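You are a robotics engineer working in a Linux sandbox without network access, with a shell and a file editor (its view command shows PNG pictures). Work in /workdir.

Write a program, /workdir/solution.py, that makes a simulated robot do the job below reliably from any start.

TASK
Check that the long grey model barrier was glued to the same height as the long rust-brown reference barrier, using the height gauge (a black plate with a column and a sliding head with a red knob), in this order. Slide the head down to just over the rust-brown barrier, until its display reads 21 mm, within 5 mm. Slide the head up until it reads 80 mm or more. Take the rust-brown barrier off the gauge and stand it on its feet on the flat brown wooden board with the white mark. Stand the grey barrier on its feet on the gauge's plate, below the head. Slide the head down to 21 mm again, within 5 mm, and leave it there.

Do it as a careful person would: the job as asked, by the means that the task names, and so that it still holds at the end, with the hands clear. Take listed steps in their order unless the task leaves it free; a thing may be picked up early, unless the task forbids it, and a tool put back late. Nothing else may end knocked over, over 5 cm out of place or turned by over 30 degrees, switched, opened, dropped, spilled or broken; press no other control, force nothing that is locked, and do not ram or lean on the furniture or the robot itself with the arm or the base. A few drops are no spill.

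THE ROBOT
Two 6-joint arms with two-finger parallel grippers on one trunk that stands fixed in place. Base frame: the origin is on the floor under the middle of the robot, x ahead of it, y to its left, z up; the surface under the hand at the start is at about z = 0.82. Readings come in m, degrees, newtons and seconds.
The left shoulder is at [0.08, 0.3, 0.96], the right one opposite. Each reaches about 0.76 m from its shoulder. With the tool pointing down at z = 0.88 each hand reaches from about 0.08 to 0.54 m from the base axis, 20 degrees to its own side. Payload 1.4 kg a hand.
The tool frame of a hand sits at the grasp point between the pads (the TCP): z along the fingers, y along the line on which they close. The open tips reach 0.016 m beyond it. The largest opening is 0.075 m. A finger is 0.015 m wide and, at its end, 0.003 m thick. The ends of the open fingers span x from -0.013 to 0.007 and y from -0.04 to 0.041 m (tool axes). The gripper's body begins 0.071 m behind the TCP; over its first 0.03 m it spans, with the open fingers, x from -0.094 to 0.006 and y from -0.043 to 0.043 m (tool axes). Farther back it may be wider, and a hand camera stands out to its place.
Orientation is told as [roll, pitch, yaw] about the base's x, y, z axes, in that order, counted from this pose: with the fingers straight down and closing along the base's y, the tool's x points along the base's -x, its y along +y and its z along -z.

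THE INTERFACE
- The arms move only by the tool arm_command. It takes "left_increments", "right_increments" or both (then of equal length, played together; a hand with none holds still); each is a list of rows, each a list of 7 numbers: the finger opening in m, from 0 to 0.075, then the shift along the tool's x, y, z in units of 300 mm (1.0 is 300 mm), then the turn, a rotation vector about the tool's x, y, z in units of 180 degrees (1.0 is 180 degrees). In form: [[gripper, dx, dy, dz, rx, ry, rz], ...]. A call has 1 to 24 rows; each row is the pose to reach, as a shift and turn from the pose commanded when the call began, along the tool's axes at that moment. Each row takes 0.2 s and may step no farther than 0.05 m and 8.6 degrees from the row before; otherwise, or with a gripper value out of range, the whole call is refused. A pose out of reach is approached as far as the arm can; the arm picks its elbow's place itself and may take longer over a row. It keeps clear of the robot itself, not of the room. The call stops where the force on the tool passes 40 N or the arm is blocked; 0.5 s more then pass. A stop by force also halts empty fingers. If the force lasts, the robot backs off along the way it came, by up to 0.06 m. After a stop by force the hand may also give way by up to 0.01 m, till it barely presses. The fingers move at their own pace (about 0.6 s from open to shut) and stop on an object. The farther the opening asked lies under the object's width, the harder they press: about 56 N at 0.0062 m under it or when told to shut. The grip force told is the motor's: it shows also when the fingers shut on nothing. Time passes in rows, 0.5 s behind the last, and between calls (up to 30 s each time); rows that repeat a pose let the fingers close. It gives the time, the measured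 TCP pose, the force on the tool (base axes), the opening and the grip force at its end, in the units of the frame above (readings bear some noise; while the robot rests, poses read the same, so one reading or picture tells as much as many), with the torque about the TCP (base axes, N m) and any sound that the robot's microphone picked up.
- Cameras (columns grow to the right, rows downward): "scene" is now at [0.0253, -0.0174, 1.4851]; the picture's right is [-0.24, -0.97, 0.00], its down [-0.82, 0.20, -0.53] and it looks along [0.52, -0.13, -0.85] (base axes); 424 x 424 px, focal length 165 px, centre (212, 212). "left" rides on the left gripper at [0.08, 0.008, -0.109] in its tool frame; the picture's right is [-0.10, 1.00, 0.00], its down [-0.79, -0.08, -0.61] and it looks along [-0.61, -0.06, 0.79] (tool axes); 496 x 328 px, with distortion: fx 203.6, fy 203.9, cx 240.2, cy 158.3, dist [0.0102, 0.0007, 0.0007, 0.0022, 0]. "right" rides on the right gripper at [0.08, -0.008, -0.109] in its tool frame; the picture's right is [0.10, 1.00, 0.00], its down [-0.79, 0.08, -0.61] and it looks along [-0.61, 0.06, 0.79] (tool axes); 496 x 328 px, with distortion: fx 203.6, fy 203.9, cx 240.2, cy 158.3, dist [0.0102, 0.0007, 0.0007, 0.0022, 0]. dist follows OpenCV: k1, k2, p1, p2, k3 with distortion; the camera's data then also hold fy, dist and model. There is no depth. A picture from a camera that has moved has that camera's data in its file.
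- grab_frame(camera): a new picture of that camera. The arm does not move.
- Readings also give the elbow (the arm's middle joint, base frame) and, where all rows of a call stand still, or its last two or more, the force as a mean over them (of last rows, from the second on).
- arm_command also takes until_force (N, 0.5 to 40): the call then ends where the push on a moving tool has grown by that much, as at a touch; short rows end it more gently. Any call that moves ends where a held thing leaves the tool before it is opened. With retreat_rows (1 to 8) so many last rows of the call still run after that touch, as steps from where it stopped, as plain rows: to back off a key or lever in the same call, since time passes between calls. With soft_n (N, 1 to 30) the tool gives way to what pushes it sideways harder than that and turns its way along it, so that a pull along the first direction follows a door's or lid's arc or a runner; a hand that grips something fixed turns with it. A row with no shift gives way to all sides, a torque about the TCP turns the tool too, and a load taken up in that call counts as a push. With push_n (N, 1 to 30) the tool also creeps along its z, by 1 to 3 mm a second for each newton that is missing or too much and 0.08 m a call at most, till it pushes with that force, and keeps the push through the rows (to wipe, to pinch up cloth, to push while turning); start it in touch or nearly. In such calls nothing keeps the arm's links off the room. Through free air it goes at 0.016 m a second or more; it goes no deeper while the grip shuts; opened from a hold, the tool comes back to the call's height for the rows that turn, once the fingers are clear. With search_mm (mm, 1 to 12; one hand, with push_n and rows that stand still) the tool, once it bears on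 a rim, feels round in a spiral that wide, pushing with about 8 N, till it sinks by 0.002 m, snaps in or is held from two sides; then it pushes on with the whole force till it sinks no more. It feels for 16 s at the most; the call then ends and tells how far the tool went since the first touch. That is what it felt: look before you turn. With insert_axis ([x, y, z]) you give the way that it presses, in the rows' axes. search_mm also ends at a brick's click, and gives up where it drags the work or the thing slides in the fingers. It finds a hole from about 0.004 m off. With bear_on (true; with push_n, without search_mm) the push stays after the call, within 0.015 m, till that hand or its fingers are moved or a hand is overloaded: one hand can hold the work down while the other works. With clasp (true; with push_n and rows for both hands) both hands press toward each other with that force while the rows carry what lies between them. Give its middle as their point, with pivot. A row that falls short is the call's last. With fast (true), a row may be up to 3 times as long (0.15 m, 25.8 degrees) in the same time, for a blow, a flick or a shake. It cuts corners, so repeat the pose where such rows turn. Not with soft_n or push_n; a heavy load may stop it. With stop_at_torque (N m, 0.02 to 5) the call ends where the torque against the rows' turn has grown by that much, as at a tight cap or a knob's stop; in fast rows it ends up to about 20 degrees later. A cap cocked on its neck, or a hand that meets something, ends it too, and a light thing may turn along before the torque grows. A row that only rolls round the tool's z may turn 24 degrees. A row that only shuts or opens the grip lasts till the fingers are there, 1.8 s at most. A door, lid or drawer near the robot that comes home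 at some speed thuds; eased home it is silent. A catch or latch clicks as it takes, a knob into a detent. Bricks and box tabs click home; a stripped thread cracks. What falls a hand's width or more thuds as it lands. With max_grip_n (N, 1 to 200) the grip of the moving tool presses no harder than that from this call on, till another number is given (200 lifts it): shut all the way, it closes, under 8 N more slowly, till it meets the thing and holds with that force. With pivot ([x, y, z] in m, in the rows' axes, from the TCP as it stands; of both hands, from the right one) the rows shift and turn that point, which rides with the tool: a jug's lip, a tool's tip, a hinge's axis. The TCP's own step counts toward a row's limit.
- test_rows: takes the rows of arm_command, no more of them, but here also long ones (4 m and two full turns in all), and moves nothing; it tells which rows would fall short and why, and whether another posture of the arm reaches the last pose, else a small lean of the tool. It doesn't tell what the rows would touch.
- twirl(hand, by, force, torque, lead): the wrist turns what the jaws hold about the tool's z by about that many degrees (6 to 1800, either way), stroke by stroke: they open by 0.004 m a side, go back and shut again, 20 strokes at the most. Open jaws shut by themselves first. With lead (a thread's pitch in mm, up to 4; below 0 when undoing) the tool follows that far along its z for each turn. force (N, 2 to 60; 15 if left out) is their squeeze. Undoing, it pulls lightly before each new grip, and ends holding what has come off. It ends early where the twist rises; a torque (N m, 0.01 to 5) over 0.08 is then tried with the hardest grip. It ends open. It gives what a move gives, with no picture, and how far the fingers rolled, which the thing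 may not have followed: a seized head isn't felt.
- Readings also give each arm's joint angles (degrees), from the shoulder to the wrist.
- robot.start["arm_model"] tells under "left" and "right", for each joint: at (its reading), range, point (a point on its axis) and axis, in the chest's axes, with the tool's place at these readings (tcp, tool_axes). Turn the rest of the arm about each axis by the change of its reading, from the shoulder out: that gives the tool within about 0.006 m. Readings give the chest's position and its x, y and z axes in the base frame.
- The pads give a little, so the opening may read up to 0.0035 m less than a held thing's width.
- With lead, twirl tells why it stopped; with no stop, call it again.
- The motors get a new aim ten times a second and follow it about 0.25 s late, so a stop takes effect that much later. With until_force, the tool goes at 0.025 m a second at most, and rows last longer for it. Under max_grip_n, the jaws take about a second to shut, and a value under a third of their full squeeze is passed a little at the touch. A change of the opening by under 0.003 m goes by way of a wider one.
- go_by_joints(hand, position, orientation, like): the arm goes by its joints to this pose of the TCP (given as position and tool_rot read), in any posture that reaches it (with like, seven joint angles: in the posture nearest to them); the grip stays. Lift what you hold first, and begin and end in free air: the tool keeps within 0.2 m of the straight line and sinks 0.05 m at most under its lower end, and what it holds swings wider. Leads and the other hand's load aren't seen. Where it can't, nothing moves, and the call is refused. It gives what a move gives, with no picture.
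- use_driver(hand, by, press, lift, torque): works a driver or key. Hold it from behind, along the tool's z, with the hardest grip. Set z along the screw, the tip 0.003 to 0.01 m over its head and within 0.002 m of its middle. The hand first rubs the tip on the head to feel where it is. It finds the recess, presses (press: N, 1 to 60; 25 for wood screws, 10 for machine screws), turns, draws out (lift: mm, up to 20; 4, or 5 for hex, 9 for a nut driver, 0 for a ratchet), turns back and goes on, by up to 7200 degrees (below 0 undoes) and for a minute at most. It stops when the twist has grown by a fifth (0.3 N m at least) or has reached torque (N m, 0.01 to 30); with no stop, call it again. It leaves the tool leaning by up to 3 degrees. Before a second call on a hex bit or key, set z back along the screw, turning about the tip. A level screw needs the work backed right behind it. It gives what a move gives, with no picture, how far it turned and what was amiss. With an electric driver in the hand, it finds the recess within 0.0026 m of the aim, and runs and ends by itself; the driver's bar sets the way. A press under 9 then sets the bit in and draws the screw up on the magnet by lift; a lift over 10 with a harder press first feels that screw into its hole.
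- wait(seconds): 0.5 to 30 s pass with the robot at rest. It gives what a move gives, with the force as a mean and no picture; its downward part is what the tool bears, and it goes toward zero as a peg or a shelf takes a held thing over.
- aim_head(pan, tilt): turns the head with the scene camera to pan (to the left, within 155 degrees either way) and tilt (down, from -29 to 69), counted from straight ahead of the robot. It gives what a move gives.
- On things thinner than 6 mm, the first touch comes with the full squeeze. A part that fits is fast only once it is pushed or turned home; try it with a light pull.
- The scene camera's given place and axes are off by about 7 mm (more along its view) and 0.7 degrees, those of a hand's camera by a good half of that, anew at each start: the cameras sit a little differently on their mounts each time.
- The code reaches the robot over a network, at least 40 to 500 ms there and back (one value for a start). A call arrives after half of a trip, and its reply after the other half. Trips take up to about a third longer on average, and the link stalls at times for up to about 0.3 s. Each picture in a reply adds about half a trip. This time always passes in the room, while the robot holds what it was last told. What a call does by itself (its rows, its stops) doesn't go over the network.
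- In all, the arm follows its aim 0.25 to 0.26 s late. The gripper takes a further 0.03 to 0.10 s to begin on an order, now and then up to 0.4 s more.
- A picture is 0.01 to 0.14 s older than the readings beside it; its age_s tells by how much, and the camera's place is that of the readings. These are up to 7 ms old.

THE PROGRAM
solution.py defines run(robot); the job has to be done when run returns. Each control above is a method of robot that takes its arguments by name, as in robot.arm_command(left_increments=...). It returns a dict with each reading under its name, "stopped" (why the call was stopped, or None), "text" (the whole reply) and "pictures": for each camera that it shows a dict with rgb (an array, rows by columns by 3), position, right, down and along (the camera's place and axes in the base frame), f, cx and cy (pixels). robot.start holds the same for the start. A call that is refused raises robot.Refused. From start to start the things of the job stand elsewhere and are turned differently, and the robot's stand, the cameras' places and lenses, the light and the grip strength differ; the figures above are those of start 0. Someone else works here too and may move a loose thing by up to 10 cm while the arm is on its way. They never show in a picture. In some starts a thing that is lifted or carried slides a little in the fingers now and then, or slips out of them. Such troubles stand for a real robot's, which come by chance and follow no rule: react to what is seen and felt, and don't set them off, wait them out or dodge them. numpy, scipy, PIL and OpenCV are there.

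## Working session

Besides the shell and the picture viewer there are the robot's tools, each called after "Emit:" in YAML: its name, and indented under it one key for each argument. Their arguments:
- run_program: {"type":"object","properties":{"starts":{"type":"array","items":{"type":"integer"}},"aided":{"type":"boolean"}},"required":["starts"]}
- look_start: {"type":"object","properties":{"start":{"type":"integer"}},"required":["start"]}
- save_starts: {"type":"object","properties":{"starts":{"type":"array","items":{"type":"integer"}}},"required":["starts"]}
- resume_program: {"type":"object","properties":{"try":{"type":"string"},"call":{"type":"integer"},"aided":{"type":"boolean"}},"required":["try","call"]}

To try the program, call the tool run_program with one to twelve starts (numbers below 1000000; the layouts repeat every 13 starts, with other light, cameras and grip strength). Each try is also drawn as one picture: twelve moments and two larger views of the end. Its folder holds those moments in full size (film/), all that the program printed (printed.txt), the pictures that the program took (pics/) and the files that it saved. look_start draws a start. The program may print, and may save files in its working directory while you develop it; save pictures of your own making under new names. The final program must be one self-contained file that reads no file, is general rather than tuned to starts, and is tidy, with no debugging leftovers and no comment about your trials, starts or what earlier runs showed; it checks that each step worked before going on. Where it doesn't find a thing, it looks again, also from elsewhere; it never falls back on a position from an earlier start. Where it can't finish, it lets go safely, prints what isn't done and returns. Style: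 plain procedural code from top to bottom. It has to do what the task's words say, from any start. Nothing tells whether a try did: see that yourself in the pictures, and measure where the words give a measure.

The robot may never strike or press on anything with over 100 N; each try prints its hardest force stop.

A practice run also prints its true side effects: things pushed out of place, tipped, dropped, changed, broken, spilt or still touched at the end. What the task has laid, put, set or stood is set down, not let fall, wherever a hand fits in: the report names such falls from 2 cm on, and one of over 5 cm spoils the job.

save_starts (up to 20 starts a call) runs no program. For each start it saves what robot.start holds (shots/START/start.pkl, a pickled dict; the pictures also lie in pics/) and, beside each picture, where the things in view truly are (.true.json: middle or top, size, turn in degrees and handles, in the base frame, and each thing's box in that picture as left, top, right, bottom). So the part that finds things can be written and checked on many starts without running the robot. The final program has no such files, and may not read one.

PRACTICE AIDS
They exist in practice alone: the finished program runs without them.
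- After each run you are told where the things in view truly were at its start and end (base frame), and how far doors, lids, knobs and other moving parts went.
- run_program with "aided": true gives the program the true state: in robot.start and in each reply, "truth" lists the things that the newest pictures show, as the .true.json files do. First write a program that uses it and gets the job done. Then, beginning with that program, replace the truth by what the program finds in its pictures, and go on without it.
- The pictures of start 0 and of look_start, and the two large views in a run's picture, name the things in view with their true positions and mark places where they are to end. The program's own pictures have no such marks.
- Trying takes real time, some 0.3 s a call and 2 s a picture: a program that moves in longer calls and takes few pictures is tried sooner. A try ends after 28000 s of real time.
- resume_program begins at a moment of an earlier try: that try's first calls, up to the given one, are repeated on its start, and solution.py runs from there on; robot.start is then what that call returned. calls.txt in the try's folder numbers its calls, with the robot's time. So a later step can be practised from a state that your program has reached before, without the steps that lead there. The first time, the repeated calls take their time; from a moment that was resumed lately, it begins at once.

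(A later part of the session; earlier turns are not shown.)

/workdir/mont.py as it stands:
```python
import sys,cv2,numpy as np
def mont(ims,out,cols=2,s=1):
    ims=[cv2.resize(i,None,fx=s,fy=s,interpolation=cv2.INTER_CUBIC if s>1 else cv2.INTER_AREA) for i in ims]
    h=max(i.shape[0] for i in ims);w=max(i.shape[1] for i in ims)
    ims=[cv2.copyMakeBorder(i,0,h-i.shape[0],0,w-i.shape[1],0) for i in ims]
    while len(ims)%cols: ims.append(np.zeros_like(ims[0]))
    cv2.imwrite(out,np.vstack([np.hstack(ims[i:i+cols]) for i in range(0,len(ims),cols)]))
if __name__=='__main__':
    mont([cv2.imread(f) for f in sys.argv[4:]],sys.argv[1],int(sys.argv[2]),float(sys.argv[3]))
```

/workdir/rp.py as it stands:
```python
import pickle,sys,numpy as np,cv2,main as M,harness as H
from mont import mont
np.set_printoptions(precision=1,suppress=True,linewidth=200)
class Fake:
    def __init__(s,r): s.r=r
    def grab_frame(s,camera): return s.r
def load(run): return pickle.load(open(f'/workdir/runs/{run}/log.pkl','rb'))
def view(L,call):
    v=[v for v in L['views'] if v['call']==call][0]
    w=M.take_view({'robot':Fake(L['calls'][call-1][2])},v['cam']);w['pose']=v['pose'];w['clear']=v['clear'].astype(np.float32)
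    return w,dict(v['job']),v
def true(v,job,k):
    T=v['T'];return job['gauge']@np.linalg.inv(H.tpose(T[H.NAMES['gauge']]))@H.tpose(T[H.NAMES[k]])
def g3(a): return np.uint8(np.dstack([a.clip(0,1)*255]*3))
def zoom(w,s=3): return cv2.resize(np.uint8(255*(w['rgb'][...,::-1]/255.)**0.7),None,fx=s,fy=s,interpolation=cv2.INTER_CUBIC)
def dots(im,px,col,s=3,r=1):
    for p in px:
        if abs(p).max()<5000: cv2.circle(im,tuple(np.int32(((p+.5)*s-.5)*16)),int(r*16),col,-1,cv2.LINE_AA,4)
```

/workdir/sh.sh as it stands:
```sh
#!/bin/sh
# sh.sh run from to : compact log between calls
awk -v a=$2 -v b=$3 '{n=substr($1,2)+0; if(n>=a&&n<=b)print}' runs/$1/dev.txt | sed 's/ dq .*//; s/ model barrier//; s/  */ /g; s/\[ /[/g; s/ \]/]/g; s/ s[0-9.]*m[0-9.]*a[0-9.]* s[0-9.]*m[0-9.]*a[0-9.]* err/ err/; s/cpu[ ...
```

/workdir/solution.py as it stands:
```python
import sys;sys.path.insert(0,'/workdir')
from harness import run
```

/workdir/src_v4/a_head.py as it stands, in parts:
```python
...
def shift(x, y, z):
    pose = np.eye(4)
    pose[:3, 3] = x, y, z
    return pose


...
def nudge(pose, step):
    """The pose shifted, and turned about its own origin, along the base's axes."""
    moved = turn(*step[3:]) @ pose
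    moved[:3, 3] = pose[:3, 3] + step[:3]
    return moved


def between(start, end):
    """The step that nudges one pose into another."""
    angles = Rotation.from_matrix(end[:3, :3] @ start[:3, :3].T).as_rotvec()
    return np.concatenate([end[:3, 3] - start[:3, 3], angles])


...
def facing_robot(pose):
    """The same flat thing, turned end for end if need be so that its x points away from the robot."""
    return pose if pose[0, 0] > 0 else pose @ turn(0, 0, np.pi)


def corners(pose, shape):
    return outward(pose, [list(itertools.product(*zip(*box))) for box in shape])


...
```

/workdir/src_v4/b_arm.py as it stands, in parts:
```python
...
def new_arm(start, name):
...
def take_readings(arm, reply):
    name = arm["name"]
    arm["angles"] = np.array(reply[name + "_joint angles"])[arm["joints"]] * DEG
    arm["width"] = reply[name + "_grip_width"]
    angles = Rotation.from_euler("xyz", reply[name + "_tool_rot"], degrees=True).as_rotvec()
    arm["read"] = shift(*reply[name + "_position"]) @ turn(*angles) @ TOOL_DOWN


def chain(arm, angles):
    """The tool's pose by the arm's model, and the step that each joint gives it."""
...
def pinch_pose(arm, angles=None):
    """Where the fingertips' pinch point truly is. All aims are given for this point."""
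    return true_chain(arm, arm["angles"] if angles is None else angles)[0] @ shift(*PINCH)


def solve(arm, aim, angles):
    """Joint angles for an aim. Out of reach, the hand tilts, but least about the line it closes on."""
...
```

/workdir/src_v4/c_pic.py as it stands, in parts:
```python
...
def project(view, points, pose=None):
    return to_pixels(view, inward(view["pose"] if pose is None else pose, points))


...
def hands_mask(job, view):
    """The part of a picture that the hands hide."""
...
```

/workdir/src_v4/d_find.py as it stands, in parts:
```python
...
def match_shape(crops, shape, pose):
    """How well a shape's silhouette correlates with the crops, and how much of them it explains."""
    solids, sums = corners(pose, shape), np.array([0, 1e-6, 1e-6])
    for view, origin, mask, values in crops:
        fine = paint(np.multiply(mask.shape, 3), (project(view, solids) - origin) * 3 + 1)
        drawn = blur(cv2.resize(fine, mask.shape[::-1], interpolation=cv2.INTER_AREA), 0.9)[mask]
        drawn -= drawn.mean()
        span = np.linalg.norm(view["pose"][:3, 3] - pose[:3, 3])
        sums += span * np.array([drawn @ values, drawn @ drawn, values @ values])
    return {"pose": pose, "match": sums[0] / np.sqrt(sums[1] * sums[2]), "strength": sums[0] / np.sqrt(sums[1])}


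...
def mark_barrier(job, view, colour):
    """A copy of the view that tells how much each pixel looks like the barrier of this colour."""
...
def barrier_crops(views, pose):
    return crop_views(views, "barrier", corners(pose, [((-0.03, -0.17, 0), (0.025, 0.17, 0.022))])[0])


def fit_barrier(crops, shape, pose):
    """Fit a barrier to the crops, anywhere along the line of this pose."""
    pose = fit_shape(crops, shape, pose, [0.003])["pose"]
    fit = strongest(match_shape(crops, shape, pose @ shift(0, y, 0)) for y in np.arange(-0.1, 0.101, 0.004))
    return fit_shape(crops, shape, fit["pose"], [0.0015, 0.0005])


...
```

```bash
cd /workdir && cp main.py solution.py; grep -B9 -A2 "find_head\|TROUBLE" runs/015_start107/dev.txt | grep -c . ; grep -n "choose_" runs/015_start107/dev.txt runs/015_start109/dev.txt | cut -c1-130; ./sh.sh 015_start109 76 90 130
```

```text
159
runs/015_start107/dev.txt:24:[21 30s] choose_knob_grip z [ 7.4  2.6 -6.2] 
runs/015_start107/dev.txt:58:[48 76s] choose_knob_grip z [ 7.4  2.6 -6.2] 
runs/015_start107/dev.txt:97:[78 121s] choose_rail_grip left {'lean': 0.367, 'along': -0.0, 'height': 0.005} cpu2.5
runs/015_start107/dev.txt:121:[98 162s] choose_rail_grip left {'lean': 0.367, 'along': -0.0, 'height': 0.005} cpu2.4
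runs/015_start107/dev.txt:172:[137 224s] choose_rail_grip left {'lean': 0.209, 'along': 0.028, 'height': 0.005} cpu2.3
runs/015_start107/dev.txt:228:[176 285s] choose_knob_grip z [ 7.4  2.6 -6.2] 
runs/015_start109/dev.txt:24:[21 32s] choose_knob_grip z [ 7.4  2.6 -6.2] 
runs/015_start109/dev.txt:56:[46 78s] choose_knob_grip z [ 7.4  2.6 -6.2] 
runs/015_start109/dev.txt:94:[75 125s] choose_rail_grip left {'lean': 0.419, 'along': 0.016, 'height': 0.005} cpu2.5
runs/015_start109/dev.txt:119:[95 165s] choose_rail_grip left {'lean': 0.419, 'along': 0.016, 'height': 0.005} cpu2.5
runs/015_start109/dev.txt:166:[129 224s] choose_rail_grip right {'lean': 0.419, 'along': -0.028, 'height': 0.01} cpu2.1
runs/015_start109/dev.txt:217:[168 290s] choose_knob_grip z [ 7.4  2.6 -6.2] 
[77 138s] move l err [-0.1 0.6 0.7] rot [0.1 -0.2 -0.2] F [-2.8, 1.9, -0.3]
[78 140s] move l err [0.1 0.3 -0.2] rot [0.3 0.4 -6.7] F [-6.2, 3.0, -1.0]
[79 140s] look l True at [-81.9 37.8 71.6] d [2.9 1.5 1.8]
[80 140s] look r True at [-169.6 -222.8 169.8] d [-0.6 0.5 -0.3]
[80 140s] find_barrier rust s13.0m0.89 L10.7m0.74 L10.3m0.71 err [-1.5 3. 0.] 0.3 x1 tilt0 
[81 145s] move l err [-0.5 -0.1 -1.] rot [0.2 -4.6 -4.6] F [-4.1, 0.7, 0.1]
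[82 145s] look l True at [-29.5 38.8 61.] d [-2. -0.1 -2.3]
[83 145s] look r True at [-169.6 -222.4 169.8] d [0. 0.3 -0.]
[83 145s] find_barrier rust s11.6m0.85 L8.9m0.66 L8.6m0.64 err [0.5 5.5 0.] 0.0 x1 tilt0 
[84 148s] move l err [1.6 -0.9 1.] rot [0.2 -3.9 -3.9] F [-8.3, 2.5, -0.9]
[85 149s] move l err [-0.4 0.3 -0.7] rot [0.2 -3.2 -3.8] F [2.5, -1.0, 0.6]
[86 149s] look l True at [-26.4 42.3 43.4] d [-1. 0.5 -0.2]
[87 149s] look r True at [-169.7 -222.3 169.8] d [-0.2 0.2 -0.1]
[87 149s] find_barrier rust s11.3m0.85 L8.6m0.67 L8.5m0.66 err [0.5 21. 0.] 0.3 x1 tilt0 
[88 152s] move l err [-0.2 -0.3 -1.8] rot [0.2 -4.5 -3.7] F [9.0, -4.2, 0.0]
[89 154s] move l err [0. -0.2 -2.] rot [0.4 0.2 -6.5] F [5.0, -1.0, 0.2]
[90 157s] move l err [-2.2 -0.4 0.4] rot [-0.2 0.2 -0.1] F [5.0, -2.0, -0.5]
```

```bash
cd /workdir && awk '{n=substr($1,2)+0; if(n>=80&&n<=110)print}' runs/015_start107/dev.txt | grep "move\|TRUE\|look l" | sed 's/  */ /g' | cut -c1-140; python - <<'E'
from rp import *
H.S['f']=open('/dev/null','w')
L=load('015_start109');ims=[]
V=[view(L,k) for k in (86,87)];job,v=V[-1][1:];g=true(v,job,'rust')
views=[M.mark_barrier(job,x[0],'rust') for x in V]
crops=M.barrier_crops(views,job['rust'])
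for cr in [crops]+[[c] for c in crops]:
  print([round(float(M.match_shape(cr,M.PAINTED['rust'],g@M.shift(0,y,0))['strength']),2) for y in np.arange(-.024,.033,.004)])
for w,m in zip(V,views):
    im=zoom(w[0],2);dots(im,M.project(w[0],M.corners(g,M.RAIL+M.POSTS).reshape(-1,3)),(0,255,0),2,1)
    a=g3(m['barrier']*m['clear']);a[m['clear']<.5]=(90,0,0);ims+=[im,cv2.resize(a,None,fx=2,fy=2)]
mont(ims,'v/along.png',2,.7)
E
```

```text
[80 133s] move l err [-0.1 0.3 1.1] rot [ 0.2 -0.1 -0.2] F [-1.3, 1.7, 0.0] dq [ 0. -0. -0.3 0.4 0.2 -0.2] 
[81 136s] move l err [ 0.5 1.9 -0.1] rot [-0.1 -0.2 0.1] F [-5.3, 3.6, -0.5] dq [-0.2 -0.3 0.6 -0.4 -0.1 -0.1] 
[82 136s] look l True at [-83.3 20.6 71.7] d [ 1.3 -1.3 1.7]
[84 140s] move l err [-0.4 -1. 0.6] rot [-0.1 -0.3 -0. ] F [-8.5, 3.0, -1.6] dq [ 0.1 -0.5 0.9 -0.7 0.1 0.1] 
[85 140s] look l True at [-29.1 19.1 63.3] d [-2.1 -1.5 -1.5]
[87 143s] move l err [-1.1 -0.5 -6.7] rot [ 0.2 0.7 -0.2] F [6.4, -2.5, 1.8] dq [ 0. 1. -0.5 0.2 -0.2 -0.2] 
[88 144s] move l err [-3.2 0. -4.8] rot [ 0.4 0.7 -0.2] F [-2.4, 0.5, -1.6] dq [ 0.1 0.3 0.3 0.2 0. -0.1] 
[89 146s] move l err [ 2.6 -1.5 3. ] rot [-0.3 -0.7 -0.1] F [-0.4, -0.1, -3.0] dq [ 0. -0. -0.5 -0.3 0. -0.1] 
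[90 147s] move l err [-4.2 1.2 -5.5] rot [ 0.4 1.1 -0.1] F [5.5, -2.4, 0.8] dq [ 0. 0.3 0.4 0.5 -0.1 -0.1] 
[91 149s] move l err [ 0.1 -1.7 11.8] rot [-0.4 -0.9 -0.2] F [-5.7, 3.1, -1.0] dq [ 0.1 -1. -0.5 0.6 -0.1 -0.1] 
[92 151s] move l err [ 2. -1.3 -2.1] rot [0. 0. 0.1] F [6.5, -2.4, 0.3] dq [ 0. 0.6 -0.6 -0.1 0. 0.2] 
[93 153s] move l err [-2.3 0.3 -3.1] rot [0.1 0.6 0.2] F [4.1, -2.4, 0.4] dq [ 0. 0.1 0.5 -0.1 -0.1 0.2] 
[95 162s] move l err [-1.3 0.2 0.4] rot [-0. -0. -0.] F [1.1, -0.7, -0.1] dq [-0. -0.3 0.2 0.1 -0. -0. ] 
[96 162s] look l True at [-170.4 221.4 169.9] d [ 0.9 1.2 -0.5]
[100 174s] move l err [1.3 0.1 0.8] rot [0.2 0.1 0.1] F [-2.1, 1.9, -0.2] dq [ 0. 0.3 -0.7 0.5 0.2 0.1] 
[101 176s] move l err [ 0.9 -0.4 -1. ] rot [ 0.1 -0.1 -0.1] F [-2.7, 2.2, 0.8] dq [ 0. 0.3 -0.3 0. 0.1 -0.2] 
[102 176s] look l True at [-82.3 19.5 70.9] d [ 1.9 -0.7 1.9]
[104 180s] move l err [-1.1 -0.4 -0.6] rot [-0. -0.2 -0.2] F [-8.3, 2.9, -0.5] dq [ 0.1 -0.5 1.2 -0.8 0.1 -0.1] 
[105 180s] look l True at [-30.1 20.3 61.6] d [-1.8 -1.3 -2.1]
[107 183s] move l err [-2.7 0.1 -2.6] rot [0.3 0.5 0.2] F [-8.6, 2.1, -0.3] dq [ 0.2 -0.2 0.8 -0.1 0.2 0.4] 
[108 184s] move l err [-1.1 -0.6 -2.6] rot [-0.1 0.1 -0.2] F [-1.4, 0.3, 0.8] dq [ 0.1 0. 0.6 -0.5 -0.1 -0.1] 
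[109 186s] move l err [-2.1 -0.8 -2.5] rot [0.1 0.4 0.2] F [0.9, -0.4, -0.3] dq [ 0.2 -0.1 0.7 -0.3 -0. 0.4] 
[110 187s] move l err [-0.3 0.2 -1.2] rot [-0.1 0.2 0.2] F [2.4, -2.2, 1.1] dq [-0. 0. 0.3 -0.2 -0.1 0.2] 
[10.1, 10.15, 10.24, 10.37, 10.41, 10.49, 10.61, 10.82, 10.9, 10.84, 10.82, 10.84, 10.81, 10.76, 10.72]
[9.17, 9.12, 9.08, 9.06, 8.91, 8.82, 8.86, 9.13, 9.38, 9.49, 9.59, 9.72, 9.81, 9.87, 9.91]
[4.46, 4.62, 4.81, 5.07, 5.39, 5.69, 5.87, 5.83, 5.55, 5.25, 5.02, 4.83, 4.61, 4.37, 4.19]
```

View /workdir/v/along.png

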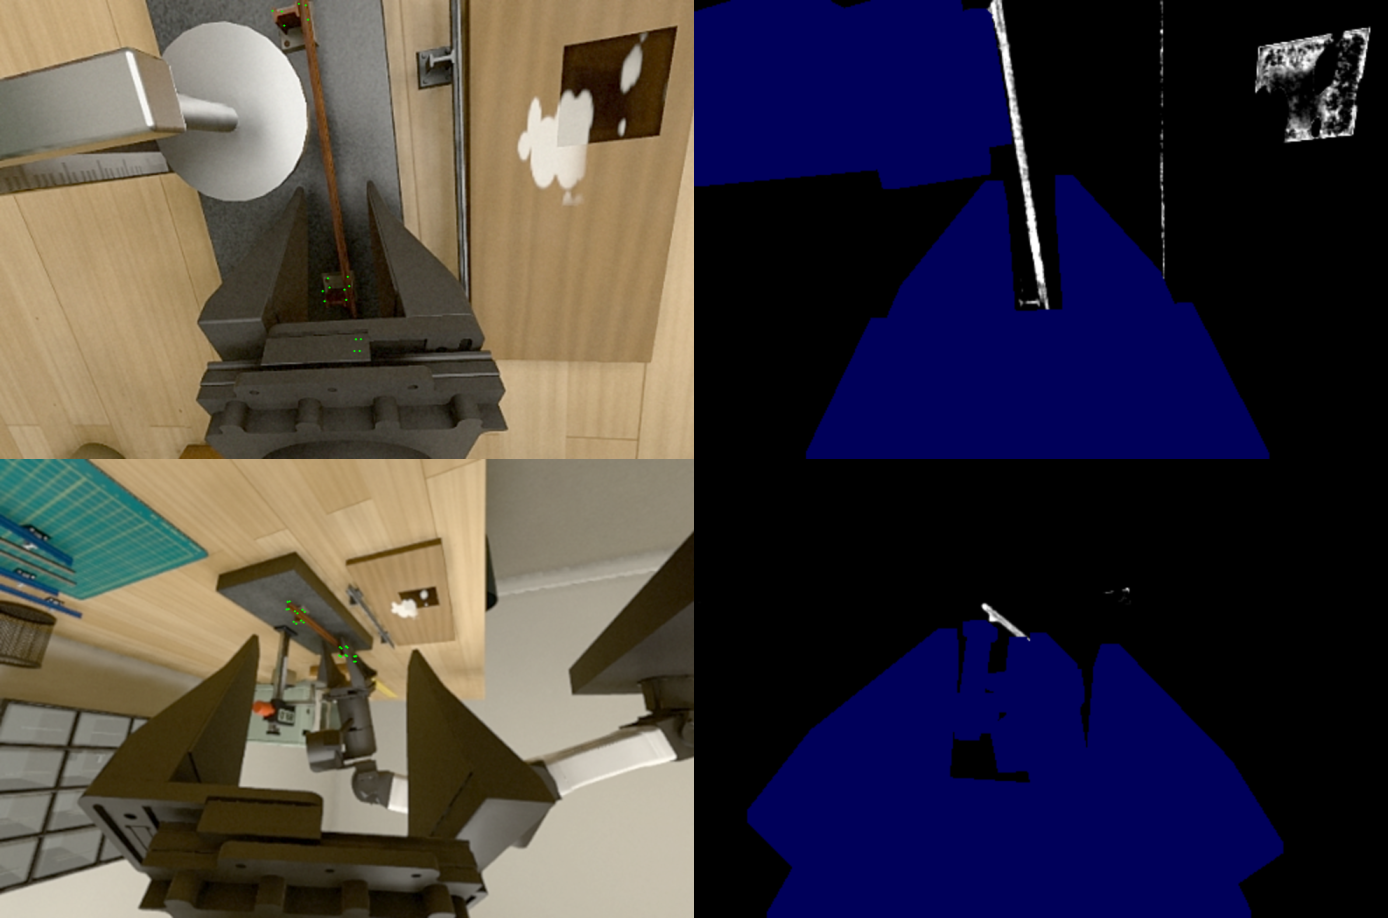

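```bash
cd /workdir && cat > t_close.py <<'E'
from rp import *
import glob,os,re
H.S['f']=open('/dev/null','w')
if not os.path.exists('/tmp/cl.pkl'):
    cases=[]
    for run in sorted(glob.glob('runs/01[235]_*')):
        L=load(os.path.basename(run));calls=[v['call'] for v in L['views']]
        for c,col in re.findall(r'\[(\d+) \d+s\] find_barrier (rust|grey)',open(run+'/dev.txt').read()):
            cs=[k for k in calls if k<=int(c)][-2:];vs=[v for v in L['views'] if v['call'] in cs]
            if min(M.pinch_pose(v['arm'])[2,3] for v in vs)>.95: continue
            cases.append((run[5:],col,dict(views=vs,calls={k-1:L['calls'][k-1] for k in cs}),cs))
    pickle.dump(cases,open('/tmp/cl.pkl','wb'))
cases=pickle.load(open('/tmp/cl.pkl','rb'))
import inspect
src=inspect.getsource(M.match_shape)
def test(power,off):
    exec(src.replace('sums += span *',f'sums += span**{power} *').replace('sums += span ** 2 *',f'sums += span**{power} *'),M.__dict__)
    R={'rust':[],'grey':[]}
    for run,col,L,cs in cases:
        V=[view(L,k) for k in cs];job,v=V[-1][1:];job['arms']=[x[2]['arm'] for x in V]
        for x in V: x[0]['clear']=1-M.hands_mask(job,x[0])
        views=[M.mark_barrier(job,x[0],col) for x in V];g=M.facing_robot(true(v,job,col));k=job[col]@M.shift(0,off,0)
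        fit=M.fit_barrier(M.barrier_crops(views,k),M.PAINTED[col],k);e=M.between(g,fit['pose'])
        R[col].append((fit['match'],e[0]*1000,e[1]*1000))
    for c in R: print(power,off,c,len(R[c]),*[np.array2string(x,precision=2) for x in np.percentile(R[c],[0,5,50,95,100],axis=0).T],flush=True)
for p in sys.argv[2:]: test(float(p),float(sys.argv[1]))
E
python t_close.py 0 1; (python t_close.py 0 2 3 > /tmp/b1.txt & python t_close.py 0.05 2 3 > /tmp/b2.txt; wait); cat /tmp/b[12].txt
```

```text
1.0 0.0 rust 85 [0.71 0.77 0.86 0.92 0.93] [-1.62 -1.5  -0.01  0.58  0.61] [-2.56 -1.    2.99  7.88 21.01]
1.0 0.0 grey 75 [0.76 0.78 0.86 0.9  0.92] [-1.   -1.   -0.43  0.13  0.53] [-1.11 -1.03 -0.87  2.01  3.01]
2.0 0.0 rust 85 [0.77 0.81 0.88 0.92 0.93] [-1.93 -1.5  -0.02  0.51  0.61] [-1.56 -1.01  2.5   7.    7.43]
2.0 0.0 grey 75 [0.76 0.78 0.85 0.9  0.92] [-1.   -0.95 -0.4   0.38  0.57] [-1.11 -1.04  0.47  2.01  3.51]
3.0 0.0 rust 85 [0.82 0.85 0.89 0.93 0.93] [-1.62 -1.5  -0.12  0.5   0.51] [-2.5  -0.9   2.05  5.39  6.99]
3.0 0.0 grey 75 [0.76 0.79 0.85 0.9  0.91] [-1.   -0.56 -0.04  0.55  0.6 ] [-4.05 -3.19 -0.49  3.05  4.6 ]
2.0 0.05 rust 85 [0.75 0.8  0.87 0.92 0.93] [-1.62 -1.5  -0.02  0.51  0.61] [-2.5  -1.03  2.5   6.    7.99]
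2.0 0.05 grey 75 [0.76 0.78 0.85 0.9  0.91] [-1.   -0.95 -0.31  0.33  0.58] [-1.43 -1.07  0.06  1.51  4.01]
3.0 0.05 rust 85 [0.81 0.84 0.89 0.93 0.94] [-1.62 -1.5  -0.37  0.5   0.6 ] [-2.   -0.91  2.5   5.    6.99]
3.0 0.05 grey 75 [0.76 0.8  0.85 0.89 0.91] [-1.   -0.61 -0.05  0.55  0.57] [-4.05 -2.88 -0.49  3.02  4.51]
```

```bash
cd /workdir && cat > t_lag.py <<'E'
from rp import *
import glob,os
def orders(run):
    L=load(run);arms={n:M.new_arm(L['start'],n) for n in ('left','right')};out=[]
    for i,(n,k,o) in enumerate(L['calls']):
        if n!='arm_command': continue
        name=list(k)[0].split('_')[0];arm=arms[name];q0=arm['angles'];Q=[];q=arm['aim']
        for r in k[name+'_increments']:
            p=arm['order']@M.nudge(np.eye(4),np.r_[np.array(r[1:4])*.3,np.array(r[4:])*np.pi])
            for _ in range(6):
                t,J=M.chain(arm,q);q=q+np.linalg.solve(J,M.between(t,p))
            Q.append(q)
        prev=arm['aim'];arm['order']=p;arm['aim']=q;M.take_readings(arm,o)
        out.append(dict(i=i+1,name=name,q0=q0,prev=prev,Q=np.array(Q),q1=arm['angles'],pos=o[name+'_position']))
    return out
if __name__=='__main__':
    np.set_printoptions(precision=2)
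    for m in orders('015_start107'):
        if 84<=m['i']<=93 or 104<=m['i']<=110:
            print(m['i'],*[f"j{j}: from {np.degrees(m['prev']-m['q0'])[j]:.2f} {np.degrees(m['Q'][:,j]-m['q0'][j])[[0,1,2,-2]]} moved {np.degrees(m['q1']-m['q0'])[j]:.1f} lag {np.degrees(m['Q'][-1]-m['q1'])[j]:.2f}" for j in (1,2)])
E
python t_lag.py
```

```text
84 j1: from 0.93 [ 1.27  1.85  2.79 17.68] moved 16.4 lag 1.28 j2: from -0.88 [ -1.49  -2.41  -3.92 -29.56] moved -28.1 lag -1.46
87 j1: from 1.28 [1.52 1.52 1.52 1.62] moved 1.6 lag 0.02 j2: from -1.46 [-1.46  0.4   1.41  3.25] moved 2.6 lag 0.65
88 j1: from 0.02 [-1.68 -1.68 -1.68 -1.68] moved -0.7 lag -0.98 j2: from 0.65 [0.88 0.88 0.88 0.88] moved 0.8 lag 0.08
89 j1: from -0.98 [-1.12 -1.12 -1.12 -1.12] moved -0.3 lag -0.82 j2: from 0.08 [-1.23 -1.23 -1.23 -1.23] moved -0.8 lag -0.43
90 j1: from -0.82 [-0.05 -0.05 -0.05 -0.05] moved 0.3 lag -0.35 j2: from -0.43 [0.71 0.71 0.71 0.71] moved 0.9 lag -0.19
91 j1: from -0.35 [-1.04 -1.12 -1.12 -1.12] moved -1.4 lag 0.28 j2: from -0.19 [-1.89 -3.35 -4.95 -5.66] moved -5.3 lag -0.36
92 j1: from 0.28 [ -0.96  -4.74  -9.16 -16.64] moved -15.6 lag -1.04 j2: from -0.36 [ 3.59 10.39 18.12 30.61] moved 29.8 lag 0.81
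93 j1: from -1.04 [ -1.85  -3.28  -5.31 -12.88] moved -12.1 lag -0.78 j2: from 0.81 [ 1.8   3.68  6.3  15.06] moved 15.1 lag -0.04
104 j1: from 0.56 [-0.69  1.16  2.07 16.35] moved 15.1 lag 1.25 j2: from 0.02 [  0.15  -1.01  -2.48 -26.91] moved -25.6 lag -1.31
107 j1: from 1.25 [1.58 1.77 2.04 2.66] moved 1.5 lag 1.16 j2: from -1.31 [-1.46 -0.48  0.05  0.97] moved 1.6 lag -0.63
108 j1: from 1.16 [1.24 1.24 1.24 1.24] moved 0.2 lag 1.04 j2: from -0.63 [-1.2 -1.2 -1.2 -1.2] moved -0.2 lag -1.00
109 j1: from 1.04 [0.24 0.24 0.24 0.24] moved -0.1 lag 0.34 j2: from -1.00 [-1.28 -1.28 -1.28 -1.28] moved 0.1 lag -1.38
110 j1: from 0.34 [1.17 1.17 1.17 1.17] moved 0.1 lag 1.07 j2: from -1.38 [-1.68 -1.68 -1.68 -1.68] moved -0.4 lag -1.28
```

```bash
cd /workdir && cmp main.py solution.py && echo same && wc -l solution.py && sed -n 1,420p solution.py
```

```text
same
1073 solution.py
"""Check a grey model barrier against a rust-brown one on a height gauge.

The gauge's plate is the landmark: every hand picture is fitted to its outline, which tells where
the hand truly is. Poses are 4 x 4 matrices, lengths metres, angles radians.
"""
import contextlib
import itertools

import cv2
import numpy as np
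from scipy.spatial.transform import Rotation

STEPS = ["slide the head down over the rust-brown barrier", "slide the head up",
         "stand the rust-brown barrier on the board", "stand the grey barrier below the head",
         "slide the head down over the grey barrier"]
SPARE_ROUNDS = 9

DEG = np.pi / 180
BENCH_Z = 0.82
LOW_READING, HIGH_READING = 0.021, 0.091

# Shapes are lists of boxes (lowest corner, highest corner). Each thing's origin is the middle of
# its underside, with y along its long side and x from its front to its back.
PLATE_TOP, BEVEL, BOARD_TOP, BARRIER_TOP = 0.025, 0.001, 0.009, 0.0187
PLATE = [((-0.06, -0.125, 0), (0.06, 0.125, PLATE_TOP))]
COLUMN = [((0.036, -0.01, 0.025), (0.048, 0.01, 0.191)), ((0.03, -0.017, 0.025), (0.054, 0.017, 0.031))]
CASE = [((0.019, -0.024, 0.028), (0.052, 0.024, 0.062))]
PROBE = [((-0.023, -0.005, 0.026), (0.02, 0.005, 0.034)), ((-0.021, -0.003, 0), (-0.015, 0.003, 0.026)),
         ((-0.036, -0.012, 0), (0, 0.012, 0.003)), ((-0.03, -0.018, 0), (-0.006, 0.018, 0.003))]
KNOB = [((0.022, -0.054, 0.037), (0.038, -0.036, 0.053))]
BOARD = [((-0.05, -0.125, 0), (0.05, 0.125, BOARD_TOP))]
MARK = [((-0.045, -0.03, BOARD_TOP), (0.045, 0.03, BOARD_TOP))]
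RAIL = [((-0.009, -0.105, 0.0085), (-0.006, 0.105, BARRIER_TOP))]
POSTS = [((-0.006, y - 0.003, 0.003), (0.006, y + 0.003, BARRIER_TOP)) for y in (-0.07, 0.07)]
FEET = [((-0.01, y - 0.01, 0), (0.01, y + 0.01, 0.003)) for y in (-0.07, 0.07)]
BARRIER = RAIL + POSTS + FEET
PAINTED = {"rust": RAIL + POSTS, "grey": BARRIER}
RAIL_X, RAIL_Z, PROBE_X = -0.0075, 0.0136, -0.018

# The hand, in tool axes. FINGER is a finger's outline as x, z and thickness.
FINGER = np.array([(0.006, 0.016, 0.003), (-0.008, 0.016, 0.003), (-0.05, -0.03, 0.017),
                   (-0.092, -0.048, 0.024), (-0.094, -0.071, 0.024), (0.006, -0.071, 0.024),
                   (0.006, -0.048, 0.024)])
PALM = [((-0.094, -0.045, -0.101), (0.006, 0.045, -0.06))]
WRIST = [((-0.078, -0.034, -0.24), (-0.01, 0.034, -0.101)), ((-0.01, -0.026, -0.145), (0.105, 0.026, -0.098))]
PINCH = np.array([-0.003, 0, 0.008])
TOOL_DOWN = np.diag([-1.0, 1, -1, 1])
WIDE, KNOB_GAP = 0.075, 0.045

# Places for a hand to look from: in front of the gauge, to its side, over the bench, and pitch in degrees.
PARK = (0.17, 0.22, 0.17, 38)
LOOKOUTS = [(0.12, 0.16, 0.19, 33), (0.085, 0.19, 0.15, 44), (0.16, 0.05, 0.18, 33), (0.2, 0.12, 0.15, 38),
            (0.1, 0.24, 0.2, 40), (0.12, 0.1, 0.15, 30)]

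# What the joint readings leave out: joint offsets, the arm's stand and the camera's mount, which are
# fixed, and the joints' play and the links' flex, which change with the posture.
OFFSET, PLAY, STAND, MOUNT, FLEX = slice(0, 6), slice(6, 12), slice(12, 15), slice(15, 21), slice(21, 24)
ERROR_SPREAD = np.r_[np.array([0.8, 0.8, 0.5, 3.5, 3, 3, 0.2, 0.15, 0.1, 0.2, 0.15, 0.2]) * DEG,
                     [0.016, 0.012, 0.007], [0.004] * 3, [0.3 * DEG] * 3, [0.001] * 3]
EDGE_SPREAD = 2.0
FRICTION_LAG = np.array([0.15, 0.7, 0.4, 0.15, 0.3, 0.2]) * DEG


class Trouble(Exception):
    """A step did not work as planned, and may be tried again."""


class DeadEnd(Exception):
    """The job cannot be finished."""


# ---------------------------------------------------------------- geometry

def shift(x, y, z):
    pose = np.eye(4)
    pose[:3, 3] = x, y, z
    return pose


def turn(x, y, z):
    pose = np.eye(4)
    pose[:3, :3] = cv2.Rodrigues(np.array([x, y, z], float))[0]
    return pose


def nudge(pose, step):
    """The pose shifted, and turned about its own origin, along the base's axes."""
    moved = turn(*step[3:]) @ pose
    moved[:3, 3] = pose[:3, 3] + step[:3]
    return moved


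def between(start, end):
    """The step that nudges one pose into another."""
    angles = Rotation.from_matrix(end[:3, :3] @ start[:3, :3].T).as_rotvec()
    return np.concatenate([end[:3, 3] - start[:3, 3], angles])


def outward(pose, points):
    return np.asarray(points) @ pose[:3, :3].T + pose[:3, 3]


def inward(pose, points):
    return (np.asarray(points) - pose[:3, 3]) @ pose[:3, :3]


def heading(pose):
    return np.arctan2(-pose[0, 1], pose[1, 1])


def facing_robot(pose):
    """The same flat thing, turned end for end if need be so that its x points away from the robot."""
    return pose if pose[0, 0] > 0 else pose @ turn(0, 0, np.pi)


def corners(pose, shape):
    return outward(pose, [list(itertools.product(*zip(*box))) for box in shape])


def distance(pose, shape, points):
    """How far each point is outside a shape; below zero inside it."""
    boxes, local = np.array(shape), inward(pose, points)[..., None, :]
    out = np.maximum(boxes[:, 0] - local, local - boxes[:, 1])
    return (np.linalg.norm(out.clip(0), axis=-1) + out.max(-1).clip(None, 0)).min(-1)


def head_pose(job, reading=None):
    return job["gauge"] @ shift(0, 0, PLATE_TOP + (job["reading"] if reading is None else reading))


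def ramp(values, low, high):
    return np.clip((values - low) / (high - low), 0, 1).astype(np.float32)


# ---------------------------------------------------------------- arms

def new_arm(start, name):
    model = start["arm_model"][name]
    joints = [i for i, axis in enumerate(model["axis"]) if any(axis)]
    chest, tool = shift(*start["chest position"]), shift(*model["tcp"])
    tool[:3, :3] = Rotation.from_matrix(np.transpose(model["tool_axes"])).as_matrix()
    limits = np.array(model["range"])[joints] * DEG + [3 * DEG, -3 * DEG]
    limits[2, 0], limits[3, 1] = 38 * DEG, 73 * DEG  # keeps the elbow bent and the hand off the forearm
    arm = {"name": name, "side": 1 if name == "left" else -1, "joints": joints, "limits": limits,
           "pivots": outward(chest, np.array(model["point"])[joints]), "axes": np.array(model["axis"])[joints],
           "zero": np.array(model["at"])[joints] * DEG, "tool": chest @ tool,
           "error": np.zeros(len(ERROR_SPREAD)), "calibrated": False,
           "lag": np.array([-FRICTION_LAG, FRICTION_LAG]), "gap": WIDE, "load": None, "way_out": []}
    take_readings(arm, start)
    arm["mount"] = np.linalg.inv(arm["read"]) @ camera_pose(start["pictures"][name])
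    arm["order"], arm["aim"], arm["seen_at"] = arm["read"], arm["angles"], arm["angles"]
    tie = np.eye(len(ERROR_SPREAD))  # the offsets turn the hand far more than they shift it
    tie[STAND, OFFSET] = -chain(arm, arm["angles"])[1][:3]
    arm["first_doubt"] = tie @ np.diag(ERROR_SPREAD ** 2) @ tie.T
    return arm


def take_readings(arm, reply):
    name = arm["name"]
    arm["angles"] = np.array(reply[name + "_joint angles"])[arm["joints"]] * DEG
    arm["width"] = reply[name + "_grip_width"]
    angles = Rotation.from_euler("xyz", reply[name + "_tool_rot"], degrees=True).as_rotvec()
    arm["read"] = shift(*reply[name + "_position"]) @ turn(*angles) @ TOOL_DOWN


def chain(arm, angles):
    """The tool's pose by the arm's model, and the step that each joint gives it."""
    spin, place, pivots, axes = np.eye(3), np.zeros(3), [], []
    for pivot, axis, angle in zip(arm["pivots"], arm["axes"], angles - arm["zero"]):
        pivots.append(spin @ pivot + place)
        axes.append(spin @ axis)
        spin = spin @ cv2.Rodrigues(axis * angle)[0]
        place = pivots[-1] - spin @ pivot
    moved = shift(*place)
    moved[:3, :3] = spin
    tool = moved @ arm["tool"]
    return tool, np.hstack([np.cross(axes, tool[:3, 3] - pivots), axes]).T


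def true_chain(arm, angles):
    tool, steps = chain(arm, angles + arm["error"][OFFSET] + arm["error"][PLAY])
    tool[:3, 3] += arm["error"][STAND] + arm["error"][FLEX]
    return tool, steps


def pinch_pose(arm, angles=None):
    """Where the fingertips' pinch point truly is. All aims are given for this point."""
    return true_chain(arm, arm["angles"] if angles is None else angles)[0] @ shift(*PINCH)


def solve(arm, aim, angles):
    """Joint angles for an aim. Out of reach, the hand tilts, but least about the line it closes on."""
    low, high = arm["limits"].T
    weight = np.eye(6)
    weight[3:, 3:] = np.diag([0.006, 0.06, 0.006]) @ aim[:3, :3].T
    for _ in range(40):
        tool, steps = true_chain(arm, angles)
        steps[:3] += np.cross(steps[3:].T, tool[:3, :3] @ PINCH).T
        steps, miss = weight @ steps, weight @ between(tool @ shift(*PINCH), aim)
        free = np.ones(6, bool)
        while True:
            change = np.linalg.lstsq(steps * free, miss, rcond=1e-6)[0] * free
            blocked = (angles <= low) & (change < 0) | (angles >= high) & (change > 0)
            if not blocked.any():
                break
            free[np.argmax(abs(change) * blocked)] = False
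        angles = np.clip(angles + change / max(1, abs(change).max() / 0.3), low, high)
        if abs(change).max() < 3e-4:
            break
    return angles


def send(job, arm, orders):
    """Play joint orders as rows. Raises Trouble if the robot stops on the way."""
    poses = [arm["order"]]
    for angles in orders:
        last = poses[-1]
        step = between(last, chain(arm, angles)[0])
        parts = int(max(np.linalg.norm(step[:3]) / 0.048, np.linalg.norm(step[3:]) / (8.3 * DEG))) + 1
        poses += [nudge(last, step * (i + 1) / parts) for i in range(parts)]
    poses = poses[1:] or poses
    for first in range(0, len(poses), 24):
        batch = poses[first:first + 24]
        steps = [between(np.eye(4), np.linalg.inv(arm["order"]) @ pose) for pose in batch]
        rows = [np.r_[arm["gap"], step[:3] / 0.3, step[3:] / np.pi].tolist() for step in steps]
        reply = job["robot"].arm_command(**{arm["name"] + "_increments": rows})
        take_readings(arm, reply)
        arm["order"] = batch[-1]
        if reply["stopped"]:
            arm["order"], arm["aim"] = arm["read"], arm["angles"]
            raise Trouble(f"the {arm['name']} arm stopped: {reply['stopped']}")


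def move(job, arm, aim, pace=0.025, free=True):
    """Go straight to an aim and ease in, with each joint ordered ahead by what its friction holds back.

    A move through free air also measures that lag anew.
    """
    start = pinch_pose(arm, arm["aim"])
    step = between(start, pinch_pose(arm, solve(arm, aim, arm["aim"])))
    count = int(1.5 * max(np.linalg.norm(step[:3]) / pace, np.linalg.norm(step[3:]) / (7.5 * DEG))) + 3
    reached, way, run, orders = arm["angles"], np.zeros(6), np.zeros(6), []
    for share in np.sin(np.linspace(0, np.pi / 2, count + 1)[1:]) ** 2:
        arm["aim"] = solve(arm, nudge(start, step * share), arm["aim"])
        change = arm["aim"] - reached
        change[abs(change) < 0.07 * DEG] = 0
        run = np.where(change * way < 0, 0, run) + change
        reached, way = reached + change, np.sign(run)
        orders.append(reached + (arm["lag"][0] * (1 - way) + arm["lag"][1] * (1 + way)) / 2)
    send(job, arm, orders + orders[-1:])
    if free:
        if np.linalg.norm(between(pinch_pose(arm), pinch_pose(arm, arm["aim"]))[:3]) > 0.015:
            raise Trouble(f"the {arm['name']} hand is held back")
        short = np.clip(reached - arm["angles"], -0.6 * DEG, 0.6 * DEG)
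        arm["lag"] = np.clip(arm["lag"] + 0.5 * short * [way <= 0, way >= 0], -1.1 * DEG, 1.1 * DEG)


def settle(job, arm, aim, within=0.002):
    """Move to an aim and correct until the readings put the fingertips there, or near enough."""
    lag = arm["lag"]
    for attempt in range(4):
        move(job, arm, aim, pace=0.008)
        miss = np.linalg.norm(between(pinch_pose(arm), aim)[:3])
        if miss < within:
            return
        if attempt and miss > 0.0065:
            break
    arm["lag"] = lag
    if miss > 0.0065:
        raise Trouble(f"something is in the {arm['name']} hand's way")


def relax(job, arm):
    """Order the pose that the arm is in, so that it presses on nothing."""
    arm["aim"] = arm["angles"]
    send(job, arm, [arm["aim"] + arm["lag"].mean(0)])


def set_gap(job, arm, gap):
    arm["gap"] = gap
    send(job, arm, [])


# ---------------------------------------------------------------- pictures

def camera_pose(picture):
    pose = shift(*picture["position"])
    axes = np.transpose([picture["right"], picture["down"], picture["along"]])
    pose[:3, :3] = Rotation.from_matrix(axes).as_matrix()
    return pose


def to_pixels(view, local):
    """Where points given in the camera's axes lie in its picture."""
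    depth = np.maximum(local[..., 2], 0.004)
    x, y = local[..., 0] / depth, local[..., 1] / depth
    k1, k2, p1, p2, k3 = view.get("dist", [0] * 5)
    a, b = x.clip(-1.5, 1.5), y.clip(-1.5, 1.5)
    r2 = a * a + b * b
    bulge = 1 + r2 * (k1 + r2 * (k2 + r2 * k3))
    x = x * bulge + 2 * p1 * a * b + p2 * (r2 + 2 * a * a)
    y = y * bulge + 2 * p2 * a * b + p1 * (r2 + 2 * b * b)
    return np.stack([view["cx"] + view["f"] * x, view["cy"] + view.get("fy", view["f"]) * y], -1) - 0.5


def project(view, points, pose=None):
    return to_pixels(view, inward(view["pose"] if pose is None else pose, points))


def sample(image, pixels):
    """The image's values at these pixels; zero outside it."""
    grid = pixels.reshape(-1, pixels.shape[-2], 2).astype(np.float32)
    return cv2.remap(image, grid, None, cv2.INTER_LINEAR).reshape(pixels.shape[:-1] + image.shape[2:])


def blur(image, sigma):
    return cv2.GaussianBlur(image, (0, 0), sigma)


def paint(size, solids, grow=0):
    """A mask of convex solids, each given by its corners' pixels."""
    mask = np.zeros(size, np.uint8)
    for pixels in solids:
        cv2.fillConvexPoly(mask, cv2.convexHull(np.int32(pixels * 16)), 1, shift=4)
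    return cv2.dilate(mask, np.ones((2 * grow + 1,) * 2)).astype(np.float32)


def covered(view, solids, grow=0):
    """The part of a picture that these convex solids cover."""
    solids = [inward(view["pose"], solid) for solid in solids]
    return paint(view["light"].shape, [to_pixels(view, solid) for solid in solids if solid[:, 2].max() > 0], grow)


def take_view(job, camera):
    """A picture, with its colours told relative to the bench's wood so that the light drops out."""
    view = dict(job["robot"].grab_frame(camera=camera)["pictures"][camera], camera=camera)
    view["pose"] = camera_pose(view)
    red, green, blue = cv2.split(np.log(blur(view["rgb"].astype(np.float32), 0.6) + 6))
    warm = (red - green > 0.08) & (red - green < 0.45) & (green - blue > 0.17) & (green > np.median(green))
    if warm.mean() < 0.01:
        raise Trouble(f"the {camera} camera does not see the bench")
    bench = warm & (green >= np.median(green[warm]))
    hue = red - green - 0.3 * (green - blue)
    for key, value in ("light", green), ("red", red - green), ("warmth", red - blue), ("hue", hue):
        view[key] = value - np.median(value[bench])
    view["bright"] = np.exp(view["light"] + view["red"])
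    view["cool"] = view["bright"] * (np.exp(-view["warmth"]) - 1)
    view["wood"] = ramp(view["warmth"], -0.33, -0.2) * ramp(view["light"], -1.1, -0.8) * ramp(view["red"], 0.4, 0.25)
    view["stone"] = ramp(view["cool"], 0.07, 0.17) * ramp(view["hue"], -0.35, -0.25) * ramp(view["light"], -0.1, -0.3)
    view["clear"] = np.ones_like(green)
    return view


def hands_mask(job, view):
    """The part of a picture that the hands hide."""
    solids = []
    for arm in job["arms"]:
        tool, half = true_chain(arm, arm["angles"])[0], arm["width"] / 2
        solids += list(corners(tool, PALM if view["camera"] == arm["name"] else PALM + WRIST))
        solids += [outward(tool, [(x, side * (half + out), z) for x, z, thick in FINGER for out in (0, thick)])
                   for side in (1, -1)]
    return covered(view, solids, 4 if all(arm["calibrated"] for arm in job["arms"]) else 8)


def gauge_mask(job, view):
    """The part of a picture that the gauge's column and head hide."""
    column = covered(view, corners(job["gauge"], COLUMN), 3)
    return np.maximum(column, covered(view, corners(head_pose(job), CASE + PROBE + KNOB), 4))


# ---------------------------------------------------------------- where the hands truly are

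def hand_camera(arm):
    """The hand camera's true pose, and the step that each of the arm's errors gives it."""
    tool, steps = true_chain(arm, arm["angles"])
    pose = tool @ nudge(arm["mount"], arm["error"][MOUNT])
    steps[:3] += np.cross(steps[3:].T, pose[:3, 3] - tool[:3, 3]).T
    return pose, np.hstack([steps, steps, np.eye(6, 3), np.kron(np.eye(2), tool[:3, :3]), np.eye(6, 3)])


def pixel_slopes(view, points, pose):
    """How the points' pixels move with a step of the camera."""
    here = project(view, points, pose)
    return np.stack([project(view, points, nudge(pose, step)) - here for step in np.eye(6) * 1e-5], -1) / 1e-5


def plate_edges(job, view):
    """Points around the plate's top, with their pixels, outward normals, sides and whether that side is hidden."""
    eye, half = inward(job["gauge"], view["pose"][:3, 3]), np.array(PLATE[0][1])
    edges = []
    for side, out in enumerate(np.array([(1, 0, 0), (0, 1, 0), (-1, 0, 0), (0, -1, 0)])):
        along, hidden = abs(out[[1, 0, 2]]), eye @ out < half @ abs(out) + 0.002
        middle = (half - BEVEL / 3 if hidden else half - (0, 0, BEVEL)) * (out + (0, 0, 1))
        edges += [(middle + along * t, along, out, side, hidden)
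                  for t in np.arange(0.004 - half @ along, half @ along - 0.003, 0.003)]
    points, along, out, sides, hidden = map(np.array, zip(*edges))
    pixels, ahead, outside = project(view, outward(job["gauge"], [points, points + along / 1000, points + out / 1000]))
    normals = (ahead - pixels)[:, ::-1] * [1, -1]
    normals *= np.sign(((outside - pixels) * normals).sum(1, keepdims=True))
    normals /= np.linalg.norm(normals, axis=1, keepdims=True) + 1e-9
    return outward(job["gauge"], points), pixels, normals, sides, hidden


def rough_step(job, view, spread):
    """The step of the camera, out of many with this spread, that best lays the plate's edges on the picture's."""
    points, _, normals, _, _ = (part[::3] for part in plate_edges(job, view))
    local, axes, best = inward(view["pose"], points), view["pose"][:3, :3], np.zeros((1, 6))
    draws = np.random.default_rng(0).multivariate_normal(np.zeros(6), spread, 8000)
    for scale, sigma in (1.3, 6), (0.5, 3.5), (0.2, 2):
        steps = best[np.arange(len(draws)) % len(best)] + scale * draws
        moved = (local - (steps[:, :3] @ axes)[:, None]) @ Rotation.from_rotvec(steps[:, 3:] @ axes).as_matrix()
        stone = blur(view["stone"], sigma)
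        slope = -np.dstack([cv2.Sobel(stone, -1, 1, 0), cv2.Sobel(stone, -1, 0, 1)]) * view["clear"][..., None]
        scores = (sample(slope, to_pixels(view, moved)) * normals).sum(-1).clip(0).sum(1)
        best = steps[np.argsort(-scores)[:40]]
    return best[0]


def find_edges(view, pixels, normals, hidden, reach):
    """Where the plate's cool grey top ends near each pixel, and whether it does."""
```

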